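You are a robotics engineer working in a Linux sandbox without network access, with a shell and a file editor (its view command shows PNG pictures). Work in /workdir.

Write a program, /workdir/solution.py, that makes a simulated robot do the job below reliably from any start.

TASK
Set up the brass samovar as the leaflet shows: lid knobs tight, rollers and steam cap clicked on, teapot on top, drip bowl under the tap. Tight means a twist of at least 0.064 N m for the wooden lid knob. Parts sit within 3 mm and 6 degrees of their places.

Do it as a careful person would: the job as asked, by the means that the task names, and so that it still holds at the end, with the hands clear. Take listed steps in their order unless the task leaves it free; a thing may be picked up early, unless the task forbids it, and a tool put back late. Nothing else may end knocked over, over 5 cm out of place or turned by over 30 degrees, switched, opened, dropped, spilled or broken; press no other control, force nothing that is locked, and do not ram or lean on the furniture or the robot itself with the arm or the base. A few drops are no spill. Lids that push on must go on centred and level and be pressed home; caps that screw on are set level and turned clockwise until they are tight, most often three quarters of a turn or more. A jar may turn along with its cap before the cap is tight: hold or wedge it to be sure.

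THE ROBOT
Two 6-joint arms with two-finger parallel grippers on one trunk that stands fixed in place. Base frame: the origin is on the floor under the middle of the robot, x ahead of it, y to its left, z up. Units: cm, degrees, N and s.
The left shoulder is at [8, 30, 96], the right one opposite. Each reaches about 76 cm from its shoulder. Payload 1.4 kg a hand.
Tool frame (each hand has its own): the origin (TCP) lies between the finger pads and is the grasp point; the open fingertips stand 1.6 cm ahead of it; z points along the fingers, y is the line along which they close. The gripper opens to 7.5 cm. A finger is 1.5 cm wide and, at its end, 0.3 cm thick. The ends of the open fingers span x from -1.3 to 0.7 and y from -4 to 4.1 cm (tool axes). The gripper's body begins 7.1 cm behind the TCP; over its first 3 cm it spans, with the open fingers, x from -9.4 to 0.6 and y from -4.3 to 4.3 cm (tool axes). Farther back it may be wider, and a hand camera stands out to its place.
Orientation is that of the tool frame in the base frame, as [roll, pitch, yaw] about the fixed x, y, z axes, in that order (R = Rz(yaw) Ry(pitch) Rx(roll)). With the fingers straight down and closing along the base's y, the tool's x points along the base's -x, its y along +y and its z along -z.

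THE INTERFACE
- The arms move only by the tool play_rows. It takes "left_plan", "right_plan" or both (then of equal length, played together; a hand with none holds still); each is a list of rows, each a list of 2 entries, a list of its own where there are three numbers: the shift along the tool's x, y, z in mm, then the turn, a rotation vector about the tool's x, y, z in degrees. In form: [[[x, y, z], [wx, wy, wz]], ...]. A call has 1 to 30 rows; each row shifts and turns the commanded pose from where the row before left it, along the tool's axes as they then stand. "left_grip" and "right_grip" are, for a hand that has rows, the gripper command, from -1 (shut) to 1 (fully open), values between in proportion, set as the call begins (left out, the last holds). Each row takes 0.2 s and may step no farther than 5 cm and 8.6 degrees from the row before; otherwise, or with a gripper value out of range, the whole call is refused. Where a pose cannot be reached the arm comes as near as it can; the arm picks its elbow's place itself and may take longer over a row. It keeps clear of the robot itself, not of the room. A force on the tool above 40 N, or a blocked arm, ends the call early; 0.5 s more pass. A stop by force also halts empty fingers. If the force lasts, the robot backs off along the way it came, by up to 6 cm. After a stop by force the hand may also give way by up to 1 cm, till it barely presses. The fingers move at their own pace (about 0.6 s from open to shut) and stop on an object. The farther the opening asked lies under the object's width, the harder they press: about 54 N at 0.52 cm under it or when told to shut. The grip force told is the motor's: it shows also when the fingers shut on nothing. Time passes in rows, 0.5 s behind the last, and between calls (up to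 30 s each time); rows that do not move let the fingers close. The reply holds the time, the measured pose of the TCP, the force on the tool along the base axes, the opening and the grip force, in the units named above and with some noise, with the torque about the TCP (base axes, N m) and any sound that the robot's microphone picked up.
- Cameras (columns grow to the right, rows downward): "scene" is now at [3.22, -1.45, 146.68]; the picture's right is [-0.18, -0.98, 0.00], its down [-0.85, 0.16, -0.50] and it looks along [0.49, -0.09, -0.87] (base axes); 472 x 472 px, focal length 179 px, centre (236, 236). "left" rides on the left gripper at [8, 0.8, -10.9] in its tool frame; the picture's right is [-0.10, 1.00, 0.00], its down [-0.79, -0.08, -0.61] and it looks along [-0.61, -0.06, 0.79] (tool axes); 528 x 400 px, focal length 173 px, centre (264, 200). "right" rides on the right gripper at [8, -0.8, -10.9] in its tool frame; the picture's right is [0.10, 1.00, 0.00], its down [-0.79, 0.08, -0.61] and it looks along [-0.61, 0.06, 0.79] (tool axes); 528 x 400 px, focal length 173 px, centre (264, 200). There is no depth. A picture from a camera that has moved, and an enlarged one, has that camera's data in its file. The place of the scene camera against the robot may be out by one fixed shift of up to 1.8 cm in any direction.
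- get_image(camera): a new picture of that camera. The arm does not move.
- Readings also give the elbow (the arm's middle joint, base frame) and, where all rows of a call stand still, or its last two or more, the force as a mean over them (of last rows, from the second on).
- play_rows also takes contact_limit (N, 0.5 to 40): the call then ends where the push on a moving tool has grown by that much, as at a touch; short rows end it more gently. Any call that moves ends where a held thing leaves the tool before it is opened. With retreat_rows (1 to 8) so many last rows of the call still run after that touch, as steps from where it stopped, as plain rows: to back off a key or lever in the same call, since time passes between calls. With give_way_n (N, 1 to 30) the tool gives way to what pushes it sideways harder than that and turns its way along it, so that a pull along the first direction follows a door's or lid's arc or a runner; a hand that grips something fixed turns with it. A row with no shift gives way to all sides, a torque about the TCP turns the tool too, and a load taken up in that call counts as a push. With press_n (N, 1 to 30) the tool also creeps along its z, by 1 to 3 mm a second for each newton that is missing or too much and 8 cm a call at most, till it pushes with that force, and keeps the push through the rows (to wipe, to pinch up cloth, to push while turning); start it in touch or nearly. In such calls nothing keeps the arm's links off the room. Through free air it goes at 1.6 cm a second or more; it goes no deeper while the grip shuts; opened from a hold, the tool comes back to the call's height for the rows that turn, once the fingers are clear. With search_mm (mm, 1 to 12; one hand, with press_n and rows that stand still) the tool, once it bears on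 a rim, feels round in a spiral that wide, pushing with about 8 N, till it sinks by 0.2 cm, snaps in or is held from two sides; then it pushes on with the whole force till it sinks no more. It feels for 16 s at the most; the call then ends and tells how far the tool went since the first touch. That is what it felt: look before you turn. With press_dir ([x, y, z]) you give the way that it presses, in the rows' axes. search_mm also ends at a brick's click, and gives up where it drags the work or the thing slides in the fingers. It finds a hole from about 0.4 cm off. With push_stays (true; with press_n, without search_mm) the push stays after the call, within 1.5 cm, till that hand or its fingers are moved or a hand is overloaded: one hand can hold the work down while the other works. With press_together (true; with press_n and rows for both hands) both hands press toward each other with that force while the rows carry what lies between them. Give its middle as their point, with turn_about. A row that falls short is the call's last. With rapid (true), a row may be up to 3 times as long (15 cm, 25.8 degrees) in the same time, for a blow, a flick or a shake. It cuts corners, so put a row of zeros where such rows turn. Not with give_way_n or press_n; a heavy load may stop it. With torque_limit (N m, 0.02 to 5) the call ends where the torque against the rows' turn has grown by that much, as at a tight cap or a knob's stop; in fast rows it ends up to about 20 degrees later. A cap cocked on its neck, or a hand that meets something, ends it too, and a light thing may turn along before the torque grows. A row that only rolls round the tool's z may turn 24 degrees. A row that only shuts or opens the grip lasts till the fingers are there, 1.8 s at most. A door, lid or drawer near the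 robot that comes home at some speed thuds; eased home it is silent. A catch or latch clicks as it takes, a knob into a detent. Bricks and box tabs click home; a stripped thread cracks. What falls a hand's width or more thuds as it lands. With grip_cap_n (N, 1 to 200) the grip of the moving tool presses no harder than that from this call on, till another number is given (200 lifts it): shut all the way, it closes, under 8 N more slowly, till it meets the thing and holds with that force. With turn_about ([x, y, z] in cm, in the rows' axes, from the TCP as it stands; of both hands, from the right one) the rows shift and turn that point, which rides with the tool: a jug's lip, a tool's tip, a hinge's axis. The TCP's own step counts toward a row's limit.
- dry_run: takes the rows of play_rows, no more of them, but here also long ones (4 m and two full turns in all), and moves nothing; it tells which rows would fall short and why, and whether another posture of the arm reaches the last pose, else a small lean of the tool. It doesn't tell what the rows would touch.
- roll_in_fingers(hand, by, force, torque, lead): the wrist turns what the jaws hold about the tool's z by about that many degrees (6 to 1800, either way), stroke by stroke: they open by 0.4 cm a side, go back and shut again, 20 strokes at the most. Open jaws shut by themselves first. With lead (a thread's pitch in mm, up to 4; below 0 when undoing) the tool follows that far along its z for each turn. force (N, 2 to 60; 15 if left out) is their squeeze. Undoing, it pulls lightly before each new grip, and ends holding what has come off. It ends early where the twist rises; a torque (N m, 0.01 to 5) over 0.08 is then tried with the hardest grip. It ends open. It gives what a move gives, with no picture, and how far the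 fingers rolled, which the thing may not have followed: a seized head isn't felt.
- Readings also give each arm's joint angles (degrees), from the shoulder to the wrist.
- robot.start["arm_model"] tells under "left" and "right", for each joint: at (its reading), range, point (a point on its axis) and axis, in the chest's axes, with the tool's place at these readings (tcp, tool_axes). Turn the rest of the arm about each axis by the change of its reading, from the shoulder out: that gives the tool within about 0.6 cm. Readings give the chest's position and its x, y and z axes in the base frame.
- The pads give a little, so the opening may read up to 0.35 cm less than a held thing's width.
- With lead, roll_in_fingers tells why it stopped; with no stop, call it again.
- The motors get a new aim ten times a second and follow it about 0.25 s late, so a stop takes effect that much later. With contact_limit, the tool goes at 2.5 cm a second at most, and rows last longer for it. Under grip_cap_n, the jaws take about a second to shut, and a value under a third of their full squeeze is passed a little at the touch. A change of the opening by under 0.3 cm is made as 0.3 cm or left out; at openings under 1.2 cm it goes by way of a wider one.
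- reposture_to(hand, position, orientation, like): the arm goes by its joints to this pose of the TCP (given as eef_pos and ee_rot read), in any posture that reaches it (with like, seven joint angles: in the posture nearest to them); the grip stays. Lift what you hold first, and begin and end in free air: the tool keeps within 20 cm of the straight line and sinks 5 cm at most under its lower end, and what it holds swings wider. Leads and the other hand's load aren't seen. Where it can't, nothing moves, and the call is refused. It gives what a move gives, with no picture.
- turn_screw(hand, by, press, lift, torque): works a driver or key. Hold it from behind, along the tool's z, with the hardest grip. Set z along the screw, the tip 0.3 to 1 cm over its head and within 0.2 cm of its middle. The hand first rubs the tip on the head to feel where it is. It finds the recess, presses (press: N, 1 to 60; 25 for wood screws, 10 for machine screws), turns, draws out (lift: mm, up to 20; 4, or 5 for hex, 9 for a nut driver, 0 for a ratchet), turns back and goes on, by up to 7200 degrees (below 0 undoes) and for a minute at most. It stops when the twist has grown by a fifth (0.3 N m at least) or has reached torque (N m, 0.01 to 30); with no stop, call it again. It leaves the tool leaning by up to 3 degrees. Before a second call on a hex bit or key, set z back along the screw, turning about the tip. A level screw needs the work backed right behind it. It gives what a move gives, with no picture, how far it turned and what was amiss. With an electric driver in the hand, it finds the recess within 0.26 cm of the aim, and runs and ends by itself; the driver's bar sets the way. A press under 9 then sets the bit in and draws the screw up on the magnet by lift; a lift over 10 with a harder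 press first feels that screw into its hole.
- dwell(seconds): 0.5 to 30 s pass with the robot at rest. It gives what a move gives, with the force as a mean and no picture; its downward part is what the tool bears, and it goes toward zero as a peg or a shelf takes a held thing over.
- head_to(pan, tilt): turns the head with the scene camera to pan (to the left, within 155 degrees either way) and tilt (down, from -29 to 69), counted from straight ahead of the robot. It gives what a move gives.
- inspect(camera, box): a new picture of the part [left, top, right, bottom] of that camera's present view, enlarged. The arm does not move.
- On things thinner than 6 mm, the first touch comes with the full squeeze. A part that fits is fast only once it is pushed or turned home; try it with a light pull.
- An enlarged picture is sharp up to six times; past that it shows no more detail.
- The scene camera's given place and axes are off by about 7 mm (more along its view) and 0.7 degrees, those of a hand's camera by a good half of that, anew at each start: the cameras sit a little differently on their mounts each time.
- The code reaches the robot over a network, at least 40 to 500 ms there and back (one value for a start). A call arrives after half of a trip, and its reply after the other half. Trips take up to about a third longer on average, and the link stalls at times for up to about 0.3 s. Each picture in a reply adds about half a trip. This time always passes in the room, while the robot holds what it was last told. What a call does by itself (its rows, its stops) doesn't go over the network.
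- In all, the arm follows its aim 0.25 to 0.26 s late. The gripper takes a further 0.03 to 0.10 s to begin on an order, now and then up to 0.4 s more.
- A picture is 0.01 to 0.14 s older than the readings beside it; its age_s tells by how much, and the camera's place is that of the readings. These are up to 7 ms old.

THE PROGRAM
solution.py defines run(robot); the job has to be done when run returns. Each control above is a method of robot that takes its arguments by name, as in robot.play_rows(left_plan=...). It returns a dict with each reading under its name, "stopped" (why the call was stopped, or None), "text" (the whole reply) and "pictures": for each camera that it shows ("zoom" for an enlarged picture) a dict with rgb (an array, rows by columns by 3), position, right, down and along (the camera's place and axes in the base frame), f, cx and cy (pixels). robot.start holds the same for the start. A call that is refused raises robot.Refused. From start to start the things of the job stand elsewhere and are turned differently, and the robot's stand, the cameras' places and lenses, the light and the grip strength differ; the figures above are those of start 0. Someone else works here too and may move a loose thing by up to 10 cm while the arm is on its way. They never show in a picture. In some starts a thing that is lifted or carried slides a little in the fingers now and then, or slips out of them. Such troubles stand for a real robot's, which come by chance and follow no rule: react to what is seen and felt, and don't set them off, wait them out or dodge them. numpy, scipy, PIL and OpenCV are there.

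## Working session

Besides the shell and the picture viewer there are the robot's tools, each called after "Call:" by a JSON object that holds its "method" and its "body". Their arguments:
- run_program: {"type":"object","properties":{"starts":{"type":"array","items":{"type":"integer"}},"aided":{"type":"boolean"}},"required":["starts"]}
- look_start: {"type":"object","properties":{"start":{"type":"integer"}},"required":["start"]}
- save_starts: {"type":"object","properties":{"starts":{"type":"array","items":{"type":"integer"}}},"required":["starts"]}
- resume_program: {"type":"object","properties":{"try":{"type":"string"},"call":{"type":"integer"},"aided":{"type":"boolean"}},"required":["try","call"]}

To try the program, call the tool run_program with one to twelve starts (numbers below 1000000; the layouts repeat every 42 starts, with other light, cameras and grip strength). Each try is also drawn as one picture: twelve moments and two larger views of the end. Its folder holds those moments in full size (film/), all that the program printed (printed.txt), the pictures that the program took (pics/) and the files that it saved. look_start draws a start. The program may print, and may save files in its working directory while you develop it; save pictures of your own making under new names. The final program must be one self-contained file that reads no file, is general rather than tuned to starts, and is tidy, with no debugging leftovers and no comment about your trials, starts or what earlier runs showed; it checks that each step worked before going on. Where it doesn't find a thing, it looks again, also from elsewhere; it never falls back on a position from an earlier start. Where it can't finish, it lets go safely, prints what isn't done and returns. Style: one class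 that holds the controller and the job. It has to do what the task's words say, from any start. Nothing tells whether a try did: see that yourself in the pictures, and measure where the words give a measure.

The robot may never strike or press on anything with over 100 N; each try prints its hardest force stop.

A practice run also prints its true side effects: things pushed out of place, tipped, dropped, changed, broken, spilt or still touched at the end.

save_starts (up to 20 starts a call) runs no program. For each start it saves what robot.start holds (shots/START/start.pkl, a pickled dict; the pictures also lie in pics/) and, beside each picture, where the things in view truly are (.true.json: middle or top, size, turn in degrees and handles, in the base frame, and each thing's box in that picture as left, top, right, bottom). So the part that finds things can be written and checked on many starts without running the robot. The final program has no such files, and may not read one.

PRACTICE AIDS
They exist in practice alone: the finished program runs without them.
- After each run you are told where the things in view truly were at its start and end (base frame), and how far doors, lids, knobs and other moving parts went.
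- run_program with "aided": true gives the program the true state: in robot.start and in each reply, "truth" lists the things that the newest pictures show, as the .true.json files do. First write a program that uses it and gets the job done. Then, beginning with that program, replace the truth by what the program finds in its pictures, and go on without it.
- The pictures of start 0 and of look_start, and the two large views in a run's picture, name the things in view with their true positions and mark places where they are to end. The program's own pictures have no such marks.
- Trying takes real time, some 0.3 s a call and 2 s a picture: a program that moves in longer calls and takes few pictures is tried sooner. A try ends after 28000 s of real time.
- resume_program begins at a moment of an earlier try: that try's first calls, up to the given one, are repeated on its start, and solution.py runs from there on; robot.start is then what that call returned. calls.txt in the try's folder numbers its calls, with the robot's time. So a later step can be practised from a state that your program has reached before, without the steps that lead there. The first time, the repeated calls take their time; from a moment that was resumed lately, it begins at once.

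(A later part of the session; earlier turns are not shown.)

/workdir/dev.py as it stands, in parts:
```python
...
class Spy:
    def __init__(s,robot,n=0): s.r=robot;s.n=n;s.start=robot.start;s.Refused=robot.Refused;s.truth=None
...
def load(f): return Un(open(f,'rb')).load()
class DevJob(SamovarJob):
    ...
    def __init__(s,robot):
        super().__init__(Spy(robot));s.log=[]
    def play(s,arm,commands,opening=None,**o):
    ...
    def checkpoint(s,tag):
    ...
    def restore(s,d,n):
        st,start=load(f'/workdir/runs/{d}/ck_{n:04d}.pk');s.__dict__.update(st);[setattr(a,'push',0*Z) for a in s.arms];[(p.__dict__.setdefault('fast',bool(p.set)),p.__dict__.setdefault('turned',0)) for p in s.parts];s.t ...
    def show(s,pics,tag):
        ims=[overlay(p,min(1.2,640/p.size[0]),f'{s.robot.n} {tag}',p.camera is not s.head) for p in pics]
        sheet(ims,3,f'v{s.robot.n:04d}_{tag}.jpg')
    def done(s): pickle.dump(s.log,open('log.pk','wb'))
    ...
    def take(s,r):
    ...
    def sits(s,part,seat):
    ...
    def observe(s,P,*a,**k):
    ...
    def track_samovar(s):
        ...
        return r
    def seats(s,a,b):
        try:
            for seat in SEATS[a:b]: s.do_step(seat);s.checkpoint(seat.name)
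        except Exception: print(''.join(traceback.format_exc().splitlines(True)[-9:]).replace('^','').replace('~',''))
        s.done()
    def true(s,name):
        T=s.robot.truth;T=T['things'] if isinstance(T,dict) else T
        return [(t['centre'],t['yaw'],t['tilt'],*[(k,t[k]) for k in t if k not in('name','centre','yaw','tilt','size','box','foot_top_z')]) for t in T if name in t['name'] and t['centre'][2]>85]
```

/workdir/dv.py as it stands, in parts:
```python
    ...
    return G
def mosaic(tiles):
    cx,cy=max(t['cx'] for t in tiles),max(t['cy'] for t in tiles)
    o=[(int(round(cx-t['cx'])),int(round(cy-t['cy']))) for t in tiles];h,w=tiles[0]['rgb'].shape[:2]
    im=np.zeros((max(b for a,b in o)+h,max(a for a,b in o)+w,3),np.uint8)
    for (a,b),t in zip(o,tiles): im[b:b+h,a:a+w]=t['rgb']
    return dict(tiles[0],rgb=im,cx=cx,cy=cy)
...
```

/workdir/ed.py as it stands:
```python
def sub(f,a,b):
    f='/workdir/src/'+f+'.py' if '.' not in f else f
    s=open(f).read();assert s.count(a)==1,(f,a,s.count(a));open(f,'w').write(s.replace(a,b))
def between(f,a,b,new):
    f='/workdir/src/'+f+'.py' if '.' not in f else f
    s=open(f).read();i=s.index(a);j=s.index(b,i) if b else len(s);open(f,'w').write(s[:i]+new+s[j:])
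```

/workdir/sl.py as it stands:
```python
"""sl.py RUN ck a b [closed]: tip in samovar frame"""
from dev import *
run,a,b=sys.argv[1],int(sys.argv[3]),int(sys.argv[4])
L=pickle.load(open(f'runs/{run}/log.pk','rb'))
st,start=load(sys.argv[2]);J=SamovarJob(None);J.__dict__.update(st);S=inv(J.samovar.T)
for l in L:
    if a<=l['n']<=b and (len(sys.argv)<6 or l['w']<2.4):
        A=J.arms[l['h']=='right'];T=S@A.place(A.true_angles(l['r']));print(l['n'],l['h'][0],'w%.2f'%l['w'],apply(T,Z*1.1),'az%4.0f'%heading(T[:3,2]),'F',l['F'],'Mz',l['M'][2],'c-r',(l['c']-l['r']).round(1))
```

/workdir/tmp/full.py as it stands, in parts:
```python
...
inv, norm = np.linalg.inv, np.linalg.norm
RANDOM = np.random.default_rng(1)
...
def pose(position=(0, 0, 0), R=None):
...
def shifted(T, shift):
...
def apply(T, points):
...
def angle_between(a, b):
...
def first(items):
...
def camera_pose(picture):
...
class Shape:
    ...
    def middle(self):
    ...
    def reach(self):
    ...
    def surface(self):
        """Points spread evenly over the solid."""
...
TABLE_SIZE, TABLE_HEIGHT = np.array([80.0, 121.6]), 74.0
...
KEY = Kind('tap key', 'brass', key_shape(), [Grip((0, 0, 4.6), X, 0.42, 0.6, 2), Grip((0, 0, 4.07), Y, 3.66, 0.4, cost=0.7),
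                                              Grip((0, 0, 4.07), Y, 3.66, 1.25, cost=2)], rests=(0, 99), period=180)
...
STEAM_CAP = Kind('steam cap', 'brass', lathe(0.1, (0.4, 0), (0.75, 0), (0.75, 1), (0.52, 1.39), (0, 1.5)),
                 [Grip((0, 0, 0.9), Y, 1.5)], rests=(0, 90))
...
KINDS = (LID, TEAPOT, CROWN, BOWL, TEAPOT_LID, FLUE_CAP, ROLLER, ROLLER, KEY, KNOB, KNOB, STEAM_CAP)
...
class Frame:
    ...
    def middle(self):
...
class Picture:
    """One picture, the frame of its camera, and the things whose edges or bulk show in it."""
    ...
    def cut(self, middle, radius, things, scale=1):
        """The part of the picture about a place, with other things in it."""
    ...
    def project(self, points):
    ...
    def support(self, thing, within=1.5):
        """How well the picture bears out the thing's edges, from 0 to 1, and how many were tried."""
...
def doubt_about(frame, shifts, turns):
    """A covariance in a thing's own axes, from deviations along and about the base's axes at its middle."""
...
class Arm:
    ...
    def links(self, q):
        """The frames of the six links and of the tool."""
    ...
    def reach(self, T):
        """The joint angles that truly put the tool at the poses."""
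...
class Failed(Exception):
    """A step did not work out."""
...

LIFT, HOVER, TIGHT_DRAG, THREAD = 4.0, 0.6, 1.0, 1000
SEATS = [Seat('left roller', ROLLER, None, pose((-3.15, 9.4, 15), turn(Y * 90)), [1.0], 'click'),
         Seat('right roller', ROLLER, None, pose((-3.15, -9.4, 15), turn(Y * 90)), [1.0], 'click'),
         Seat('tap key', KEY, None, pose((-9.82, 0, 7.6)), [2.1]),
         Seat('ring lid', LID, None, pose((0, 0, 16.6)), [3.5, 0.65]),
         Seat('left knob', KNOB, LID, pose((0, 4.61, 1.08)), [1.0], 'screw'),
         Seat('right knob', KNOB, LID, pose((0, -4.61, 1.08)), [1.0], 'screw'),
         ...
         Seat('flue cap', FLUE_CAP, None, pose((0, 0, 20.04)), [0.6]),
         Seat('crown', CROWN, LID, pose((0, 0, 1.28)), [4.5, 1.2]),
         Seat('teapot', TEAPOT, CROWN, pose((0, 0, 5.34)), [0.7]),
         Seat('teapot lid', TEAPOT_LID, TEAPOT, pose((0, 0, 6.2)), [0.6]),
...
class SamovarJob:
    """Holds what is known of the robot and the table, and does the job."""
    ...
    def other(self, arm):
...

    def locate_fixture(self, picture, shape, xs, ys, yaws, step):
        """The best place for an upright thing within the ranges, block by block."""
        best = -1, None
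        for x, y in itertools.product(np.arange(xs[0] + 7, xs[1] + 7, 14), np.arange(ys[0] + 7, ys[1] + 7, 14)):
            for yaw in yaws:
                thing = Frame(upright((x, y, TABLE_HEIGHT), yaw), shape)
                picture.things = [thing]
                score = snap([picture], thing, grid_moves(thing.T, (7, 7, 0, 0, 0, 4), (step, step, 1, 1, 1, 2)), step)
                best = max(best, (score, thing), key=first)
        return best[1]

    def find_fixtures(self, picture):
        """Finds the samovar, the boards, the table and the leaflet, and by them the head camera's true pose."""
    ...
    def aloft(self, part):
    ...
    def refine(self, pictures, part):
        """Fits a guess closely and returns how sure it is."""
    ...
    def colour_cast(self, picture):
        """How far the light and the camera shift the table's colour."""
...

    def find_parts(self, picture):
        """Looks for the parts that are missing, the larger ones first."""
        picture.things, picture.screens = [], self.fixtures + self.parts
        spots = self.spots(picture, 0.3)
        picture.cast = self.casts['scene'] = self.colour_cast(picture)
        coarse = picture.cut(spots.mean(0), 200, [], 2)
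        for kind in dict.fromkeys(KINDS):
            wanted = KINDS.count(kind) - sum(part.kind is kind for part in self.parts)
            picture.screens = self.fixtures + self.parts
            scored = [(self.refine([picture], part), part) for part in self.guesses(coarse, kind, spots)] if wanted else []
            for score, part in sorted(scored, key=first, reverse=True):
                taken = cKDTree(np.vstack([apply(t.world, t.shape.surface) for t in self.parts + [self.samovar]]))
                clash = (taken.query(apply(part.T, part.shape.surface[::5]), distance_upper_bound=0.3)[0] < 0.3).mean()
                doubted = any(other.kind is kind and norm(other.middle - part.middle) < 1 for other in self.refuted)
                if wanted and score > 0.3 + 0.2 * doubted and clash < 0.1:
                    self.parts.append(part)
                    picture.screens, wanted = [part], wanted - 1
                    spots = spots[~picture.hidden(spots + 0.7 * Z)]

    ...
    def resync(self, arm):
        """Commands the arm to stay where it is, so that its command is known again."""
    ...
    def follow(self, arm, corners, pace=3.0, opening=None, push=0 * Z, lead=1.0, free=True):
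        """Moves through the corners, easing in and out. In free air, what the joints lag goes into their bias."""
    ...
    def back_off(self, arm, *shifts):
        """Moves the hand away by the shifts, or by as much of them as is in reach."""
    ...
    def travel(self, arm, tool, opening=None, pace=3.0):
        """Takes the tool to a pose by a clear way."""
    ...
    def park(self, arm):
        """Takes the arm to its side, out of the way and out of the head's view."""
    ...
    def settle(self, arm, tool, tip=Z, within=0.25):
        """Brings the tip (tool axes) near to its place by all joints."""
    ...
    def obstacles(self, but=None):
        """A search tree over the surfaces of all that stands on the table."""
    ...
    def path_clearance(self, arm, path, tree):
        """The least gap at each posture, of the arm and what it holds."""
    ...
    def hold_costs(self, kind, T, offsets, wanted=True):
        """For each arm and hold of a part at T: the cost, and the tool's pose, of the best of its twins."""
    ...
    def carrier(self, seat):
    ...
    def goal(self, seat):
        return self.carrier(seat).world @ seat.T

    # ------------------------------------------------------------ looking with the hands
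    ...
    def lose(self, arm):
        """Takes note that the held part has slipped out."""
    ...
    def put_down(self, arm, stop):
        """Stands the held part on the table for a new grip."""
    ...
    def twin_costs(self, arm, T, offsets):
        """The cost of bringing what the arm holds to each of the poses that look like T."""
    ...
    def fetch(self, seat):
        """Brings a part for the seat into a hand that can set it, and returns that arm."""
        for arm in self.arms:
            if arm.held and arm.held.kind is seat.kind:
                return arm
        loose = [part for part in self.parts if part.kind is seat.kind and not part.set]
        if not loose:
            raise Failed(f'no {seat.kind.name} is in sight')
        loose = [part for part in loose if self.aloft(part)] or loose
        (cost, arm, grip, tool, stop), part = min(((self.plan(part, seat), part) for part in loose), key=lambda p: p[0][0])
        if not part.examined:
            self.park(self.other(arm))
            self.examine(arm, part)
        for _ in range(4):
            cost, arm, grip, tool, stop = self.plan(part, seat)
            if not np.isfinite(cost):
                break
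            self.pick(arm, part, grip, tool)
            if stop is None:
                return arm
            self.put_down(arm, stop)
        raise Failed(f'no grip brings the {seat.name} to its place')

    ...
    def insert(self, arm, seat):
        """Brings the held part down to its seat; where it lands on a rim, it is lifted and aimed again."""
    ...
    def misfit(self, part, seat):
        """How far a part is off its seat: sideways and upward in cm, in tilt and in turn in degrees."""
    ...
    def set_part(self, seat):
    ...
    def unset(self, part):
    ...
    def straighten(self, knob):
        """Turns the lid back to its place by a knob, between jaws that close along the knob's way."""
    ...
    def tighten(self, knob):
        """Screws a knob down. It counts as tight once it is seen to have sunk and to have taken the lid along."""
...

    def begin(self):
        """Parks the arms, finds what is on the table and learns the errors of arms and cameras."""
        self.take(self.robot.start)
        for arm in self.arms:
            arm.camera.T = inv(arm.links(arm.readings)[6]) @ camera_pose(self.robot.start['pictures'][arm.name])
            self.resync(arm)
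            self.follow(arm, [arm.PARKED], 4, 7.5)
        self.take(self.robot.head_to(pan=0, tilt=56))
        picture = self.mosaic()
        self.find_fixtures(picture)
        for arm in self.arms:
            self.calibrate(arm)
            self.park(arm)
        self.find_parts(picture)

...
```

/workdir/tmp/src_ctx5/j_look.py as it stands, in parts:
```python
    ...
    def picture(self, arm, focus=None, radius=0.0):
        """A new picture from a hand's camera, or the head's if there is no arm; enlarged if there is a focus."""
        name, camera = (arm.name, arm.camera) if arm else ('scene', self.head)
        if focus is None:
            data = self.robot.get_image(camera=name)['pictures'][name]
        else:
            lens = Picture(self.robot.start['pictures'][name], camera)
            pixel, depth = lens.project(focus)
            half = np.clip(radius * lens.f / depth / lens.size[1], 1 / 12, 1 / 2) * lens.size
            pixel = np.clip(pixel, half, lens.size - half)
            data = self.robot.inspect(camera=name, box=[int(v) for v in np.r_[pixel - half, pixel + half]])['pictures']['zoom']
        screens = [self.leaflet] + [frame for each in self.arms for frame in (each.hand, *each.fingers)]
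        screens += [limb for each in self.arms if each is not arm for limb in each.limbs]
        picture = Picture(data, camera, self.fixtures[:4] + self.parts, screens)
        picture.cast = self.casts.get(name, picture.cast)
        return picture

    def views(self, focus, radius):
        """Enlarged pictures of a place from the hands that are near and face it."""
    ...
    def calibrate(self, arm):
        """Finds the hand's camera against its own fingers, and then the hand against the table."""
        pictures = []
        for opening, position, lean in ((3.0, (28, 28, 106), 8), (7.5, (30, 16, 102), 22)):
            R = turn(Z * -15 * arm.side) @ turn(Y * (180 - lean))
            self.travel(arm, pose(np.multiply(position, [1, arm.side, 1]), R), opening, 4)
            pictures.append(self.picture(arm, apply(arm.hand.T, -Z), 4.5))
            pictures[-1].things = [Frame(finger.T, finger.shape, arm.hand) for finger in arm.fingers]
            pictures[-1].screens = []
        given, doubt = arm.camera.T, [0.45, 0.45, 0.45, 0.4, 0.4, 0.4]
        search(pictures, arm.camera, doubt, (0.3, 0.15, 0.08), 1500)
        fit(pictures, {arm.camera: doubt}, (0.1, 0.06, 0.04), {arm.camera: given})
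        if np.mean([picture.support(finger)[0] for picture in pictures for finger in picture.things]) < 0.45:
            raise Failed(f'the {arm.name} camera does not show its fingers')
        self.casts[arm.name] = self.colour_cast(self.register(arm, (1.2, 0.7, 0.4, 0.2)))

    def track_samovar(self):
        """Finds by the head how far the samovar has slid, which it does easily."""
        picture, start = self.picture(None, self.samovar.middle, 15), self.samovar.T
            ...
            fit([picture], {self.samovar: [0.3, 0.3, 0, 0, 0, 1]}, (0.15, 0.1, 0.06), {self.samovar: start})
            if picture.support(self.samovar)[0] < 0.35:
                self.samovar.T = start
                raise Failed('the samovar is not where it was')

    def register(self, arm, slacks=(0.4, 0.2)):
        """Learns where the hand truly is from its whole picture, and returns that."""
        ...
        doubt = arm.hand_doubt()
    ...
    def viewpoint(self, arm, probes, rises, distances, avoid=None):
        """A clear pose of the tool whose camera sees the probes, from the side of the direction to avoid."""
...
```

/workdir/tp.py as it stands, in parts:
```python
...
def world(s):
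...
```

```bash
cd /workdir && python3 - <<'E'
from ed import *
sub('i_plan',"        return self.carrier(seat).world @ seat.T\n","""        T = self.carrier(seat).world @ seat.T
        return pose(T[:3, 3], self.samovar.T[:3, :3]) if seat.kind.period else T
""")
sub('f_head',"pose((0, 0, 1.28)), [4.5, 1.2])","pose((0, 0, 1.2)), [3.7, 1.25])")
sub('f_head',"pose((0, 0, 5.34)), [0.7])","pose((0, 0, 4.74)), [1.3])")
sub('f_head',"LIFT, HOVER, TIGHT_DRAG, THREAD = 4.0, 0.6, 1.0, 1000","LIFT, HOVER, TIGHT_DRAG, THREAD, TRIES = 4.0, 0.6, 1.0, 1000, 9")
between('g_see',"    def mosaic(","    def locate_fixture(",'''    def mosaic(self, arm=None):
        """The table as a hand sees it, or else the head, put together from enlarged pictures."""
        name, camera = (arm.name, arm.camera) if arm else ('scene', self.head)
        lens = Picture(self.robot.start['pictures'][name], camera)
        side, low, high = lens.size // (3 if arm else 6), (0, 0), lens.size
        if not arm:
            corners = lens.project(np.array(list(itertools.product((18, 74), (-72, 58), (74, 82)))))[0]
            low, high = np.clip(corners.min(0), 0, None), corners.max(0)
        us, vs = map(range, map(int, low), map(int, np.minimum(high, lens.size - side + 1)), side)
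        tiles = [[self.enlarged(name, np.r_[u, v, side + [u, v]]) for u in us] for v in vs]
        rgb = np.vstack([np.hstack([tile['rgb'] for tile in row]) for row in tiles])
        return Picture(dict(tiles[0][0], rgb=rgb), camera)

    def enlarged(self, name, box):
        return self.robot.inspect(camera=name, box=[int(edge) for edge in box])['pictures']['zoom']

''')
sub('j_look',"data = self.robot.inspect(camera=name, box=[int(v) for v in np.r_[pixel - half, pixel + half]])['pictures']['zoom']","data = self.enlarged(name, np.r_[pixel - half, pixel + half])")
between('g_see',"    def find_parts(","        for kind in dict.fromkeys(KINDS):",'''    def find_parts(self, picture):
        """Forgets the loose parts that the picture belies, and looks for those that are missing, the larger ones first."""
        picture.things, picture.screens = [], self.fixtures + self.parts
        picture.cast = self.casts[picture.camera] = self.colour_cast(picture)
        near = 200 if picture.camera is self.head else 40
        for part in [part for part in self.parts if not part.parent and not self.aloft(part)]:
            in_view = picture.support(part)[1] > 30 and norm(part.middle - picture.camera.world[:3, 3]) < near
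            if in_view and self.refine([picture], part) < 0.28:
                self.parts.remove(part)
        picture.screens = self.fixtures + self.parts
        spots = self.spots(picture, 0.3)
        spots = spots[norm(spots - picture.camera.world[:3, 3], axis=1) < near]
        coarse = picture.cut(spots.mean(0), 200, [], 2)
''')
sub('j_look',"picture.cast = self.casts.get(name, picture.cast)","picture.cast = self.casts.get(camera, picture.cast)")
sub('j_look',"self.casts[arm.name] = self.colour_cast(","self.casts[arm.camera] = self.colour_cast(")
between('j_look',"            if picture.support(self.samovar)[0] < 0.35:","    def register(",'''            if picture.support(self.samovar)[0] < 0.35:
                self.samovar.T = start
                raise Failed('the samovar is not where it was')

''')
open('src/j_look.py','a').write('''
    def look_at(self, probes, rises, distances):
        """Takes the nearer hand to look at the probes, and returns its arm."""
        arm = self.arms[int(probes[:, 1].mean() < 0)]
        self.park(self.other(arm))
        self.travel(arm, self.viewpoint(arm, probes, rises, distances), pace=4)
        self.register(arm)
        return arm

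    def loose(self, kind):
        """The loose parts of a kind. If none is known, the hands look over the table for one."""
        x, y = self.samovar.T[:2, 3]
        for spot in ((x - 9, y - 28), (x - 9, y + 28), (x - 20, y), (x + 2, y - 15), (x + 2, y + 15), (30, -48), (30, 45), None):
            found = [part for part in self.parts if part.kind is kind and not part.set]
            if found:
                return found
            if spot:
                self.find_parts(self.mosaic(self.look_at(np.array([[*spot, TABLE_HEIGHT + 2]]), (45, 75), (24, 30))))
        raise Failed(f'no {kind.name} is in sight')
''')
sub('k_job','''        loose = [part for part in self.parts if part.kind is seat.kind and not part.set]
        if not loose:
            raise Failed(f'no {seat.kind.name} is in sight')
''','''        loose = self.loose(seat.kind)
''')
between('k_job',"    def begin(",None,'''    def square_key(self, key):
        """Turns the tap key across the tap where it stands, between flat jaws; it creeps round when the samovar shakes."""
        grip = KEY.grips[0]
        for _ in range(4):
            self.look_at(apply(key.world, key.shape.surface[::20]), (35, 65), (19, 25))
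            self.observe(self.views(key.middle, 5), {key: doubt_about(key, [0.05] * 3, [1, 1, 15])}, (0.4, 0.2, 0.1))
            if self.sits(key, key.set):
                return
            self.scene = self.obstacles(but=key)
            costs, tools = self.hold_costs(KEY, self.goal(key.set), [LIFT * Z], [each is grip for each in KEY.grips])
            side, hold = np.unravel_index(costs.argmin(), costs.shape)
            if not np.isfinite(costs.min()) or self.misfit(key, key.set)[:2].max() > 0.4:
                self.unset(key)
            arm, tool = self.arms[side], tools[side, hold]
            self.park(self.other(arm))
            self.travel(arm, shifted(tool, LIFT * Z), grip.opening)
            self.register(arm)
            self.follow(arm, [arm.reach(tool)], 0.8)
            self.settle(arm, tool, within=0.15)
            self.grip(arm, 0, 8)
            self.grip(arm, grip.opening)
            self.back_off(arm, LIFT * Z)
            key.T = key.set.T
        raise Failed('the tap key does not stand across the tap')

    # ------------------------------------------------------------ the job

    def begin(self):
        """Parks the arms, finds what is on the table and learns the errors of arms and cameras."""
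        for arm in self.arms:
            arm.camera.T = inv(arm.links(self.first_readings[arm])[6]) @ camera_pose(self.robot.start['pictures'][arm.name])
            self.resync(arm)
            self.follow(arm, [arm.PARKED], 4, 7.5)
        self.fixtures, self.parts = [], []
        self.take(self.robot.head_to(pan=RANDOM.uniform(-4, 4), tilt=RANDOM.uniform(54, 58)))
        self.head.parent.T = camera_pose(self.robot.get_image(camera='scene')['pictures']['scene'])
        picture = self.mosaic()
        self.find_fixtures(picture)
        for arm in self.arms:
            self.calibrate(arm)
            self.park(arm)
        self.find_parts(picture)

    def seated(self, seat):
        return next((part for part in self.parts if part.set is seat), None)

    def do_step(self, seat):
        """Sets and fixes a part. Once the steps that shake the samovar are over, what they have turned is put right."""
        if not self.seated(seat):
            self.set_part(seat)
        if not self.seated(seat).fast:
            self.tighten(self.seated(seat))
        if seat.kind is STEAM_CAP:
            self.straighten(self.seated(SEATS[4]))
            self.do_step(SEATS[2])
            self.square_key(self.seated(SEATS[2]))

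    def check_over(self):
        """Looks once more at the parts that nothing holds or covers, and sets again what has strayed."""
        for seat in SEATS[2], SEATS[10], SEATS[11]:
            self.do_step(seat)
            part = self.seated(seat)
            for arm in self.arms:
                self.park(arm)
            if not self.sits(part, seat):
                if seat.kind is KEY:
                    self.square_key(part)
                    continue
                self.look_at(apply(part.world, part.shape.surface[::20]), (20, 55), (20, 28))
                if not self.sits(part, seat):
                    self.unset(part)

    def clear_hand(self, arm, keep):
        """Frees a hand from whatever it is at. A part that it holds is put down, unless it is to be kept."""
        self.resync(arm)
        if arm.held and arm.width < 0.05:
            self.lose(arm)
        if not arm.held and arm.width < 6:
            self.grip(arm, arm.width + 1)
        if self.path_clearance(arm, arm.q[None], self.obstacles())[0] < 1:
            self.back_off(arm, LIFT * Z if arm.held else 2.5 * Z - 1.5 * arm.hand.T[:3, 2])
        if arm.held and not keep:
            self.scene = self.obstacles()
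            stops = self.stops(arm.held)
            self.put_down(arm, min(stops, key=lambda stop: self.twin_costs(arm, stop, [LIFT * Z]).min()))
        if not arm.held:
            self.park(arm)

    def recover(self, keep):
        """Clears the hands after a step has failed, and looks where things are now."""
        for arm in sorted(self.arms, key=lambda arm: bool(arm.held)):
            self.clear_hand(arm, keep)
        self.track_samovar()
        if not any(arm.held for arm in self.arms):
            self.find_parts(self.mosaic())

    def attempt(self, step, *arguments):
        """Does a step, and tries again where it fails."""
        for count in range(TRIES):
            try:
                if count and self.parts:
                    self.recover(keep=count % 2)
                return step(*arguments)
            except (Failed, self.robot.Refused) as error:
                trouble = error
                print(f'Trouble: {trouble}.')
        raise Failed(trouble)

    def run(self):
        """Does the job in the leaflet's order, and tells what isn't done."""
        left = [f'set the {seat.name}' for seat in SEATS] + ['check it all over']
        try:
            self.attempt(self.begin)
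            for seat in SEATS:
                self.attempt(self.do_step, seat)
                left.pop(0)
            self.attempt(self.check_over)
            print('The samovar is set up.')
        except Failed:
            print(f'Not done: {", ".join(left)}.')
        for arm in self.arms if self.fixtures else ():
            try:
                self.clear_hand(arm, keep=False)
            except (Failed, self.robot.Refused) as trouble:
                print(f'The {arm.name} hand is not clear: {trouble}.')


def run(robot):
    SamovarJob(robot).run()
''')
sub('f_head',"{}, ''\n","{}, ''\n        self.take(robot.start)\n        self.first_readings = {arm: arm.readings for arm in self.arms}\n")
# dev
sub('dev.py',"        super().__init__(Spy(robot));s.log=[]","        super().__init__(Spy(robot));s.log=[];s.notes=[]")
sub('dev.py',"s.robot.start=start;s.robot.n=n","s.robot.start=start;s.robot.n=n;s.casts={dict(scene=s.head,left=s.arms[0].camera,right=s.arms[1].camera).get(k,k):v for k,v in s.casts.items()}")
between('dev.py',"    def seats(","    def true(",'''    def attempt(s,step,*a):
        super().attempt(step,*a);s.checkpoint(a[0].name if a else step.__name__)
    def recover(s,keep):
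        s.show([s.picture(None,s.samovar.middle,35)],'trouble');super().recover(keep);print(f'  {s.robot.n} recovered; loose:',[(p.kind.name,p.middle[:2].round().tolist(),round(angle_between(p.T[:3,2],Z))) for p in s.parts if not p.parent])
    def seats(s,a,b):
        try:
            for seat in SEATS[a:b]: s.attempt(s.do_step,seat)
            if b>=12: s.attempt(s.check_over)
        except Exception: print(''.join(traceback.format_exc().splitlines(True)[-9:]).replace('^','').replace('~',''))
        s.done()
''')
sub('dev.py',"def show(s,pics,tag):","def show(s,pics,tag):\n        if not pics: return")
E
sed -i 's/J=SamovarJob(None)/J=blank()/' tp.py sl.py; cat >> dv.py <<'E'
def blank():
    return SamovarJob(type('R',(),dict(start=pickle.load(open('/workdir/shots/0/start.pkl','rb'))))())
E
python3 tp.py 0; cat > solution.py <<'E'
import sys;sys.path.insert(0,'/workdir')
from dev import *
def run(robot):
    J=DevJob(robot);J.restore('019_start0',264)
    for a in J.arms:J.resync(a)
    J.seats(4,12)
E
```

```text
== 0 [56.4 -8. ]
 | left roller: L0.4t25 | right roller: L3.4t5 R0.2t20 | tap key: L0.9t38 | ring lid: R0.6t45 | left knob: L0.3t45 | right knob: R0.4t53 | steam cap: R0.4t23 | flue cap: R0.2t35 | crown: R0.8t40 | teapot: R0.4t50 | teapot lid: R0.4t45 | drip bowl: R0.1t20 12 s
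```

Call:
{"method": "resume_program", "body": {"try": "019_start0", "call": 264, "aided": true}}

```text
start 0: the program ran to its end; ended at 2871 s after 1372 calls; force stops 1, the hardest at 40 N; side effects: none; picture: runs/034_start0/film.png
truly, at the start (base frame, cm): brass charcoal samovar middle [53.0, -8.0, 84.3], turned -90.0 degrees; brass ring lid middle [50.0, 13.3, 76.2], turned 20.0 degrees; brass tap key middle [62.8, 25.3, 77.0], turned -145.0 degrees; flue cap middle [53.9, -28.4, 76.2], turned 178.0 degrees; brass crown middle [42.7, -30.0, 78.0], turned 178.0 degrees; little blue teapot middle [46.1, -52.2, 77.5], turned -25.0 degrees; little teapot lid middle [37.2, -19.4, 75.9], turned -63.0 degrees; brass drip bowl middle [53.6, -36.2, 76.5], turned 178.0 degrees; wooden lid knob middle [54.7, 30.2, 76.2], turned 116.0 degrees; wooden handle roller middle [43.7, 24.7, 75.8], turned 90.0 degrees; wooden lid knob middle [35.8, 32.0, 75.2], turned -167.0 degrees; wooden handle roller middle [53.5, 24.7, 75.8], turned 90.0 degrees; small steam cap middle [50.0, -23.1, 75.7], turned 178.0 degrees; striped cutting board middle [48.5, 19.5, 75.3], turned 0.0 degrees; dark green enamel board middle [47.9, -34.8, 74.5], turned 178.0 degrees
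truly, at the end (base frame, cm): brass charcoal samovar middle [52.6, -8.5, 84.3], turned -90.0 degrees; brass ring lid middle [55.9, -8.6, 91.8], turned -134.0 degrees; brass tap key middle [46.2, -8.5, 84.6], turned -96.0 degrees; flue cap middle [53.9, -28.4, 76.2], turned 178.0 degrees; brass crown middle [42.7, -30.0, 78.0], turned 178.0 degrees; little blue teapot middle [46.1, -52.2, 77.5], turned -25.0 degrees; little teapot lid middle [37.2, -19.4, 75.9], turned -63.0 degrees; brass drip bowl middle [53.6, -36.2, 76.5], turned 178.0 degrees; wooden lid knob middle [75.7, -24.7, 75.2], turned -70.0 degrees; wooden handle roller middle [56.0, 0.9, 89.0], turned 90.0 degrees; wooden lid knob middle [59.1, -5.3, 92.9], turned 157.0 degrees; wooden handle roller middle [56.0, -17.9, 89.0], turned -90.0 degrees; small steam cap middle [50.0, -23.1, 75.7], turned 178.0 degrees; dark green enamel board middle [47.9, -34.8, 74.5], turned 178.0 degrees; striped cutting board middle [48.5, 19.5, 75.3], turned 0.0 degrees; samovar leaflet middle [76.4, 20.0, 87.3], turned -90.0 degrees
truly, parts that move: noodle machine crank turns from 0 (shut) to 360 (open) degrees: 0 at the start, 0 to 0 on the way, 0 at the end
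 [('teapot', [47.0, -55.0], 1), ('crown', [43.0, -32.0], 3), ('drip bowl', [54.0, -38.0], 3), ('teapot lid', [38.0, -22.0], 17), ('flue cap', [54.0, -31.0], 4), ('steam cap', [50.0, -25.0], 1)]
  1441 lid turn -36.6 true [-0.1 -0.1 17.8] y-134 t0 err [-0.  -0.7  0.1]
  1443 lid turn -37.1 true [-0.1 -0.1 17.8] y-134 t0 err [-0.  -0.6  0.1]
  1453 lid turn -34.1 true [-0.1 -0.1 17.8] y-134 t0 err [-0.1 -0.7  0.1]
  1465 lid turn -35.1 true [-0.1 -0.1 17.8] y-134 t0 err [-0.1 -0.7  0.1]
  1475 lid turn -35.2 true [-0.1 -0.1 17.8] y-134 t0 err [-0.1 -0.7  0.2]
  1485 lid turn -34.7 true [-0.1 -0.1 17.8] y-134 t0 err [-0.2 -0.7  0.2]
Trouble: the ring lid does not turn to its place.
  1511 recovered; loose: [('teapot', [47.0, -55.0], 1), ('crown', [43.0, -32.0], 3), ('drip bowl', [54.0, -38.0], 3), ('teapot lid', [38.0, -22.0], 17), ('flue cap', [55.0, -31.0], 4), ('steam cap', [50.0, -25.0], 1)]
  1513 lid turn -36.4 true [-0.1 -0.1 17.8] y-134 t0 err [-0.1 -0.7  0.2]
  1515 lid turn -36.8 true [-0.1 -0.1 17.8] y-134 t0 err [-0.1 -0.6  0.2]
  1527 lid turn -36.2 true [-0.1 -0.1 17.8] y-134 t0 err [-0.  -0.7  0.1]
  1538 lid turn -35.5 true [-0.1 -0.1 17.8] y-134 t0 err [-0.1 -0.7  0.1]
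  1547 lid turn -35.0 true [-0.1 -0.1 17.8] y-134 t0 err [-0.1 -0.7  0.2]
  1557 lid turn -35.0 true [-0.1 -0.1 17.8] y-134 t0 err [-0.  -0.7  0.1]
Trouble: the ring lid does not turn to its place.
  1581 recovered; loose: [('teapot', [48.0, -55.0], 1), ('crown', [43.0, -32.0], 3), ('drip bowl', [54.0, -38.0], 4), ('teapot lid', [38.0, -22.0], 17), ('flue cap', [55.0, -31.0], 4), ('steam cap', [50.0, -25.0], 1)]
  1583 lid turn -36.1 true [-0.1 -0.1 17.8] y-134 t0 err [ 0.  -0.7  0.1]
  1585 lid turn -36.5 true [-0.1 -0.1 17.8] y-134 t0 err [ 0.  -0.7  0.1]
  1596 lid turn -33.2 true [-0.1 -0.1 17.8] y-134 t0 err [-0.1 -0.8  0.2]
  1608 lid turn -33.5 true [-0.1 -0.1 17.8] y-134 t0 err [-0.1 -0.8  0.2]
  1620 lid turn -33.6 true [-0.1 -0.1 17.8] y-134 t0 err [-0.1 -0.8  0.2]
  1630 lid turn -35.4 true [-0.1 -0.1 17.8] y-134 t0 err [-0.  -0.7  0.1]
Trouble: the ring lid does not turn to its place.
  File "/workdir/dev.py", line 106, in seats
    for seat in SEATS[a:b]: s.attempt(s.do_step,seat)
                            
  File "/workdir/dev.py", line 101, in attempt
    super().attempt(step,*a);s.checkpoint(a[0].name if a else step.__name__)
    
  File "/workdir/tmp/full.py", line 1969, in attempt
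    raise Failed(trouble)
dv.Failed: the ring lid does not turn to its place
```

```bash
cd /workdir && cut -c1-170 runs/034_start0/printed.txt | head -60; grep -c . runs/034_start0/screw.txt; grep -v w3.[0-9] runs/034_start0/screw.txt | cut -c1-110 | sed -n '28,75p'
```

```text
  272 pick lid knob left tilt 45 grip 2.15 1.1
  289 watch [0.62, 0.67] [ 0.12 -0.07  2.12] d 0.48 rot [9.2 0. ] true [ 0.   4.8 21. ] y-158 t8 err [-0. -0.  0.]
  289 present tilt 53 in hand [-0.02  0.    0.28]
  304 enter 1.0 True [ 0.06 -0.21  0.16] F [0.8, -0.2, 5.1] rot [0.8 0. ] bias [ 0.  -0.  -0.3 -0.1  0.   0.1]
  308 watch [0.53, 0.58] [-0.05 -0.04  0.26] d 0.21 rot [0.7 0. ] true [ 0.   4.5 19.1] y-161 t0 err [ 0.  -0.   0.1]
  315 sits True [0.46, 0.59, 0.7] [-0.09  0.04  0.29] [0.4 0. ] true [ 0.   4.6 19.1] y-161 t0 err [-0.  -0.   0.1]
  319 lid turn -1.7 true [-0.1  0.  17.8] y-91 t0 err [ 0.  -0.1  0. ]
  344 lid turn -3.1 true [ 0.  -0.1 17.8] y-92 t0 err [-0. -0. -0.]
  359 lid turn -3.5 true [ 0.  -0.1 17.8] y-93 t0 err [-0. -0. -0.]
  370 screw turned 600 true [ 0.12  4.56 19.4 ] y-30 t2 err [ 0.  -0.  -0.3]
Trouble: the left arm was stopped: stopped in row 7 (left hand): the force on the tool passed its limit at 40 N (the readings are from after the stop); the commanded pose
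  379 samovar moved [-0.38 -0.33 -1.4 ] err [ 0.52 -2.38 -1.03]
  389 recovered; loose: [('teapot', [47.0, -55.0], 2), ('crown', [43.0, -32.0], 0), ('drip bowl', [54.0, -39.0], 0), ('teapot lid', [38.0, -22.0], 18), ('flue cap', [54.0
  391 lid turn 0.9 true [ 0.1   0.06 17.8 ] y-92 t0 err [-0.  -0.1 -0. ]
  429 lid turn -4.9 true [ 0.1  -0.04 17.8 ] y-96 t0 err [-0.1 -0.  -0.1]
  442 lid turn -17.4 true [-0.1   0.06 17.8 ] y-109 t0 err [ 0.1 -0.1 -0.1]
  461 screw turned 1190 true [ 1.83  4.29 18.9 ] y176 t0 err [-0.5  0.2  0. ]
  464 lid turn -26.6 true [-0.    0.06 17.8 ] y-115 t0 err [ 0.1  0.1 -0.1]
  467 lid turn -26.2 true [-0.    0.06 17.8 ] y-115 t0 err [ 0.1  0.1 -0.1]
  477 samovar moved [ 0.12 -0.06 -0.21] err [ 0.56 -2.4  -0.69]
  479 lid turn -11.6 true [-0.    0.06 17.8 ] y-102 t0 err [ 0.  -0.  -0.1]
  488 lid turn -6.3 true [-0.1  -0.04 17.8 ] y-97 t0 err [ 0.1 -0.1 -0.1]
  497 lid turn -4.4 true [-0.1  -0.04 17.8 ] y-95 t0 err [ 0.  -0.1 -0.1]
  506 lid turn -2.3 true [-0.1  -0.04 17.8 ] y-94 t0 err [-0.  -0.  -0.1]
Trouble: the ring lid does not turn to its place.
  531 recovered; loose: [('teapot', [47.0, -55.0], 1), ('crown', [43.0, -32.0], 0), ('drip bowl', [54.0, -38.0], 0), ('teapot lid', [38.0, -22.0], 18), ('flue cap', [54.0
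  533 lid turn -2.6 true [-0.1  -0.04 17.8 ] y-93 t0 err [ 0.  -0.  -0.1]
  556 screw turned 1265 true [ 1.42  4.38 18.9 ] y-179 t0 err [-1.3  0.2 -0.1]
  559 lid turn -19.2 true [-0.1   0.06 17.8 ] y-110 t0 err [ 0.  -0.1 -0. ]
  562 lid turn -19.3 true [-0.1   0.06 17.8 ] y-110 t0 err [ 0.  -0.1 -0. ]
  574 lid turn -12.3 true [ 0.   -0.04 17.8 ] y-103 t0 err [-0.1 -0.1 -0. ]
  583 lid turn -7.4 true [-0.1  -0.04 17.8 ] y-98 t0 err [ 0.  -0.1 -0. ]
  592 lid turn -2.9 true [-0.1  -0.04 17.8 ] y-94 t0 err [-0.1 -0.1  0. ]
  603 lid turn -2.0 true [-0.1  -0.04 17.8 ] y-93 t0 err [-0.2 -0.1  0.1]
Trouble: the ring lid does not turn to its place.
  627 recovered; loose: [('teapot', [47.0, -55.0], 1), ('crown', [43.0, -32.0], 0), ('drip bowl', [54.0, -39.0], 0), ('teapot lid', [38.0, -22.0], 18), ('flue cap', [54.0
  629 lid turn -1.3 true [-0.1  -0.04 17.8 ] y-92 t0 err [-0.1 -0.   0.1]
  654 lid turn -15.7 true [-0.1   0.06 17.8 ] y-107 t0 err [-0.  -0.1  0. ]
  669 lid turn -29.5 true [-0.1   0.06 17.8 ] y-121 t0 err [ 0.  -0.1  0. ]
  690 screw turned 1490 true [ 3.5  3.  18.9] y153 t0 err [-1.3  1.   0. ]
  691 samovar moved [-0.03 -0.09  1.21] err [ 0.47 -2.54 -0.62]
  693 lid turn -48.1 true [ 0.   0.  17.8] y-138 t0 err [-0. -0.  0.]
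  696 lid turn -48.2 true [ 0.   0.  17.8] y-138 t0 err [-0. -0.  0.]
  709 lid turn -2.7 true [-0.1 -0.1 17.8] y-134 t0 err [0. 0. 0.]
  718 lid turn -2.4 true [-0.1 -0.1 17.8] y-134 t0 err [0. 0. 0.]
  730 lid turn -0.8 true [-0.1 -0.1 17.8] y-134 t0 err [0. 0. 0.]
  733 sits False [0.1, 0.16] [-0.04  0.34  0.19] [1.7 0. ] true [ 3.1  3.2 18.9] y157 t0 err [-3.1  1.7  0.2]
CK 734 left knob t=1272 cpu=56
  738 pick lid knob left tilt 0 grip 2.15 1.1
  762 pick lid knob right tilt 37 grip 2.15 1.1
  786 watch [0.45, 0.59] [-0.03  0.26  2.15] d 0.54 rot [3.3 0. ] true [-0.2 -4.5 21. ] y-25 t6 err [0. 0. 0.]
  786 present tilt 44 in hand [-0.16 -0.    0.04]
  789 watch [0.64, 0.5] [ 0.06 -0.21  1.51] d 0.28 rot [3.7 0. ] true [-0.2 -4.9 20.4] y-25 t3 err [ 0.1 -0.   0. ]
  795 enter 1.0 True [-0.11 -0.03  0.02] F [2.0, -0.2, 3.1] rot [4.3 0. ] bias [-0.  -0.4  0.4 -0.4 -0.  -0.1]
  799 watch [0.39, 0.21] [-0.13 -0.03 -0.06] d 0.14 rot [1.4 0. ] true [-0.3 -4.7 18.9] y-25 t1 err [0.  0.1 0. ]
  806 sits True [0.55, 0.51, 0.0] [-0.17 -0.02 -0.02] [1.2 0. ] true [-0.4 -4.6 18.9] y-28 t0 err [0. 0. 0.]
  810 lid turn -1.2 true [-0.1 -0.1 17.8] y-134 t0 err [0.  0.1 0. ]
  819 lid turn -3.9 true [-0.1 -0.1 17.8] y-134 t0 err [0.1 0.1 0.1]
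  834 lid turn -7.5 true [-0.1 -0.1 17.8] y-134 t0 err [-0.   0.   0.1]
  849 lid turn -10.0 true [-0.1 -0.1 17.8] y-134 t0 err [-0.  -0.   0.2]
344
424 w2.08 [0.06 0.31 1.67] az   0 Mz 0.04 T975 true [ 0.42  4.67 18.9 ] y-39 t0[56.   -8.36]
425 w2.08 [0.18 0.25 1.52] az -75 Mz 0.07 T975 true [ 0.42  4.57 18.9 ] y-111 t[56.   -8.36]
431 w2.02 [0.08 0.4  1.79] az   0 Mz -0.02 T1050 true [ 0.42  4.67 18.9 ] y-110 t[56.   -8.36]
432 w2.02 [0.16 0.35 1.79] az -14 Mz 0.08 T1050 true [ 0.52  4.57 18.9 ] y-124 t[56.   -8.36]
433 w2.02 [0.15 0.3  1.76] az -30 Mz 0.06 T1050 true [ 0.52  4.57 18.9 ] y-139 t[56.   -8.36]
434 w1.99 [0.25 0.31 1.67] az -44 Mz 0.1 T1050 true [ 0.72  4.57 18.9 ] y-153 t[56.   -8.36]
435 w1.99 [0.48 0.21 1.7 ] az -59 Mz 0.18 T1050 true [ 0.92  4.58 18.9 ] y-166 t[56.   -8.36]
436 w2.02 [0.63 0.24 1.67] az -64 Mz 0.14 T1050 true [ 1.12  4.58 18.9 ] y-170 t[56.   -8.36]
437 w2.02 [0.66 0.22 1.7 ] az -68 Mz 0.17 T1050 true [ 1.12  4.58 18.9 ] y-175 t[56.   -8.36]
438 w2.04 [0.86 0.15 1.73] az -73 Mz 0.16 T1050 true [ 1.32  4.48 18.9 ] y-178 t[56.   -8.36]
447 w2.10 [0.02 0.47 1.76] az   1 Mz -0.01 T1125 true [ 0.52  4.57 18.9 ] y-165 t[55.9  -8.36]
448 w2.10 [0.18 0.37 1.8 ] az  -4 Mz 0.12 T1125 true [ 0.62  4.47 18.9 ] y-169 t[55.9  -8.36]
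449 w2.02 [0.36 0.15 1.76] az -20 Mz 0.08 T1125 true [ 0.72  4.57 18.9 ] y-169 t[55.9  -8.36]
450 w1.99 [0.35 0.05 1.76] az -25 Mz 0.13 T1125 true [ 0.72  4.57 18.9 ] y-169 t[55.9  -8.36]
451 w2.02 [0.35 0.   1.76] az -30 Mz 0.13 T1125 true [ 0.82  4.57 18.9 ] y-170 t[55.9  -8.36]
452 w2.02 [ 0.38 -0.05  1.74] az -34 Mz 0.13 T1125 true [ 0.92  4.58 18.9 ] y-172 t[55.9  -8.36]
453 w2.04 [ 0.36 -0.15  1.66] az -39 Mz 0.22 T1125 true [ 1.02  4.58 18.9 ] y-173 t[55.9  -8.36]
454 w2.06 [ 0.39 -0.3   1.65] az -44 Mz 0.19 T1125 true [ 1.02  4.58 18.9 ] y-174 t[55.9  -8.36]
455 w2.08 [ 0.25 -0.29  1.64] az -50 Mz 0.15 T1125 true [ 1.02  4.58 18.9 ] y-174 t[55.9  -8.36]
456 w2.06 [ 0.37 -0.38  1.65] az -54 Mz 0.24 T1125 true [ 1.22  4.48 18.9 ] y-176 t[55.9  -8.36]
457 w2.06 [ 0.54 -0.55  1.7 ] az -59 Mz 0.3 T1125 true [ 1.42  4.38 18.9 ] y-179 t[55.9  -8.36]
458 w2.04 [ 0.73 -0.72  1.75] az -63 Mz 0.37 T1125 true [ 1.73  4.29 18.9 ] y177 t0[55.9  -8.36]
459 w2.04 [ 0.78 -0.77  1.78] az -63 Mz 0.03 T1190 true [ 1.73  4.29 18.9 ] y177 t0[55.9  -8.36]
542 w2.10 [-0.2   0.22  1.78] az   0 Mz -0.01 T1190 true [ 0.12  4.66 18.9 ] y-162 t[56.   -8.46]
543 w2.08 [0.18 0.32 1.77] az -14 Mz 0.12 T1190 true [ 0.62  4.57 18.9 ] y-168 t[56.   -8.46]
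544 w2.02 [0.35 0.45 1.73] az -29 Mz 0.12 T1190 true [ 0.92  4.58 18.9 ] y-172 t[56.   -8.46]
545 w2.02 [0.41 0.4  1.75] az -34 Mz 0.23 T1190 true [ 1.02  4.58 18.9 ] y-174 t[56.   -8.46]
546 w2.04 [0.49 0.32 1.66] az -38 Mz 0.23 T1190 true [ 1.22  4.48 18.9 ] y-177 t[56.   -8.46]
547 w2.06 [0.62 0.41 1.64] az -43 Mz 0.15 T1190 true [ 1.32  4.48 18.9 ] y-178 t[56.   -8.46]
548 w2.08 [0.67 0.33 1.66] az -48 Mz 0.16 T1190 true [ 1.42  4.38 18.9 ] y-180 t[56.   -8.46]
549 w2.10 [0.78 0.48 1.67] az -53 Mz 0.16 T1190 true [ 1.52  4.39 18.9 ] y180 t0[56.   -8.46]
550 w2.06 [0.67 0.5  1.66] az -58 Mz 0.1 T1190 true [ 1.42  4.38 18.9 ] y-179 t[56.   -8.46]
551 w2.02 [0.7  0.61 1.64] az -63 Mz 0.07 T1190 true [ 1.42  4.38 18.9 ] y-179 t[56.   -8.46]
552 w1.99 [0.76 0.67 1.65] az -68 Mz 0.11 T1190 true [ 1.42  4.38 18.9 ] y-179 t[56.   -8.46]
553 w1.99 [0.84 0.67 1.66] az -73 Mz 0.1 T1190 true [ 1.42  4.38 18.9 ] y-179 t[56.   -8.46]
554 w1.99 [0.94 0.79 1.72] az -73 Mz 0.04 T1265 true [ 1.42  4.38 18.9 ] y-179 t[56.   -8.46]
639 w2.10 [-0.05  0.18  1.79] az   0 Mz -0.02 T1265 true [ 0.02  4.66 18.9 ] y-161 t[56.   -8.46]
640 w2.04 [0.17 0.36 1.77] az -14 Mz 0.06 T1265 true [ 0.32  4.57 18.9 ] y-165 t[56.   -8.46]
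641 w2.02 [0.39 0.32 1.76] az -28 Mz 0.12 T1265 true [ 0.82  4.57 18.9 ] y-171 t[56.   -8.46]
642 w2.04 [0.55 0.41 1.78] az -33 Mz 0.3 T1265 true [ 0.92  4.58 18.9 ] y-173 t[56.   -8.46]
643 w2.06 [0.58 0.41 1.63] az -38 Mz 0.16 T1265 true [ 1.02  4.58 18.9 ] y-174 t[56.   -8.46]
644 w2.08 [0.56 0.47 1.63] az -43 Mz 0.16 T1265 true [ 1.02  4.58 18.9 ] y-174 t[56.   -8.46]
645 w2.10 [0.5  0.53 1.63] az -48 Mz 0.1 T1265 true [ 1.02  4.58 18.9 ] y-174 t[56.   -8.46]
646 w2.08 [0.53 0.5  1.63] az -53 Mz 0.03 T1265 true [ 1.02  4.48 18.9 ] y-174 t[56.   -8.46]
647 w2.04 [0.56 0.58 1.66] az -58 Mz 0.06 T1265 true [ 1.12  4.48 18.9 ] y-175 t[56.   -8.46]
648 w1.99 [0.6  0.65 1.67] az -63 Mz 0.11 T1265 true [ 1.12  4.48 18.9 ] y-175 t[56.   -8.46]
649 w1.99 [0.67 0.6  1.65] az -68 Mz 0.11 T1265 true [ 1.12  4.48 18.9 ] y-175 t[56.   -8.46]
650 w1.99 [0.78 0.61 1.69] az -73 Mz 0.1 T1265 true [ 1.12  4.48 18.9 ] y-176 t[56.   -8.46]
```

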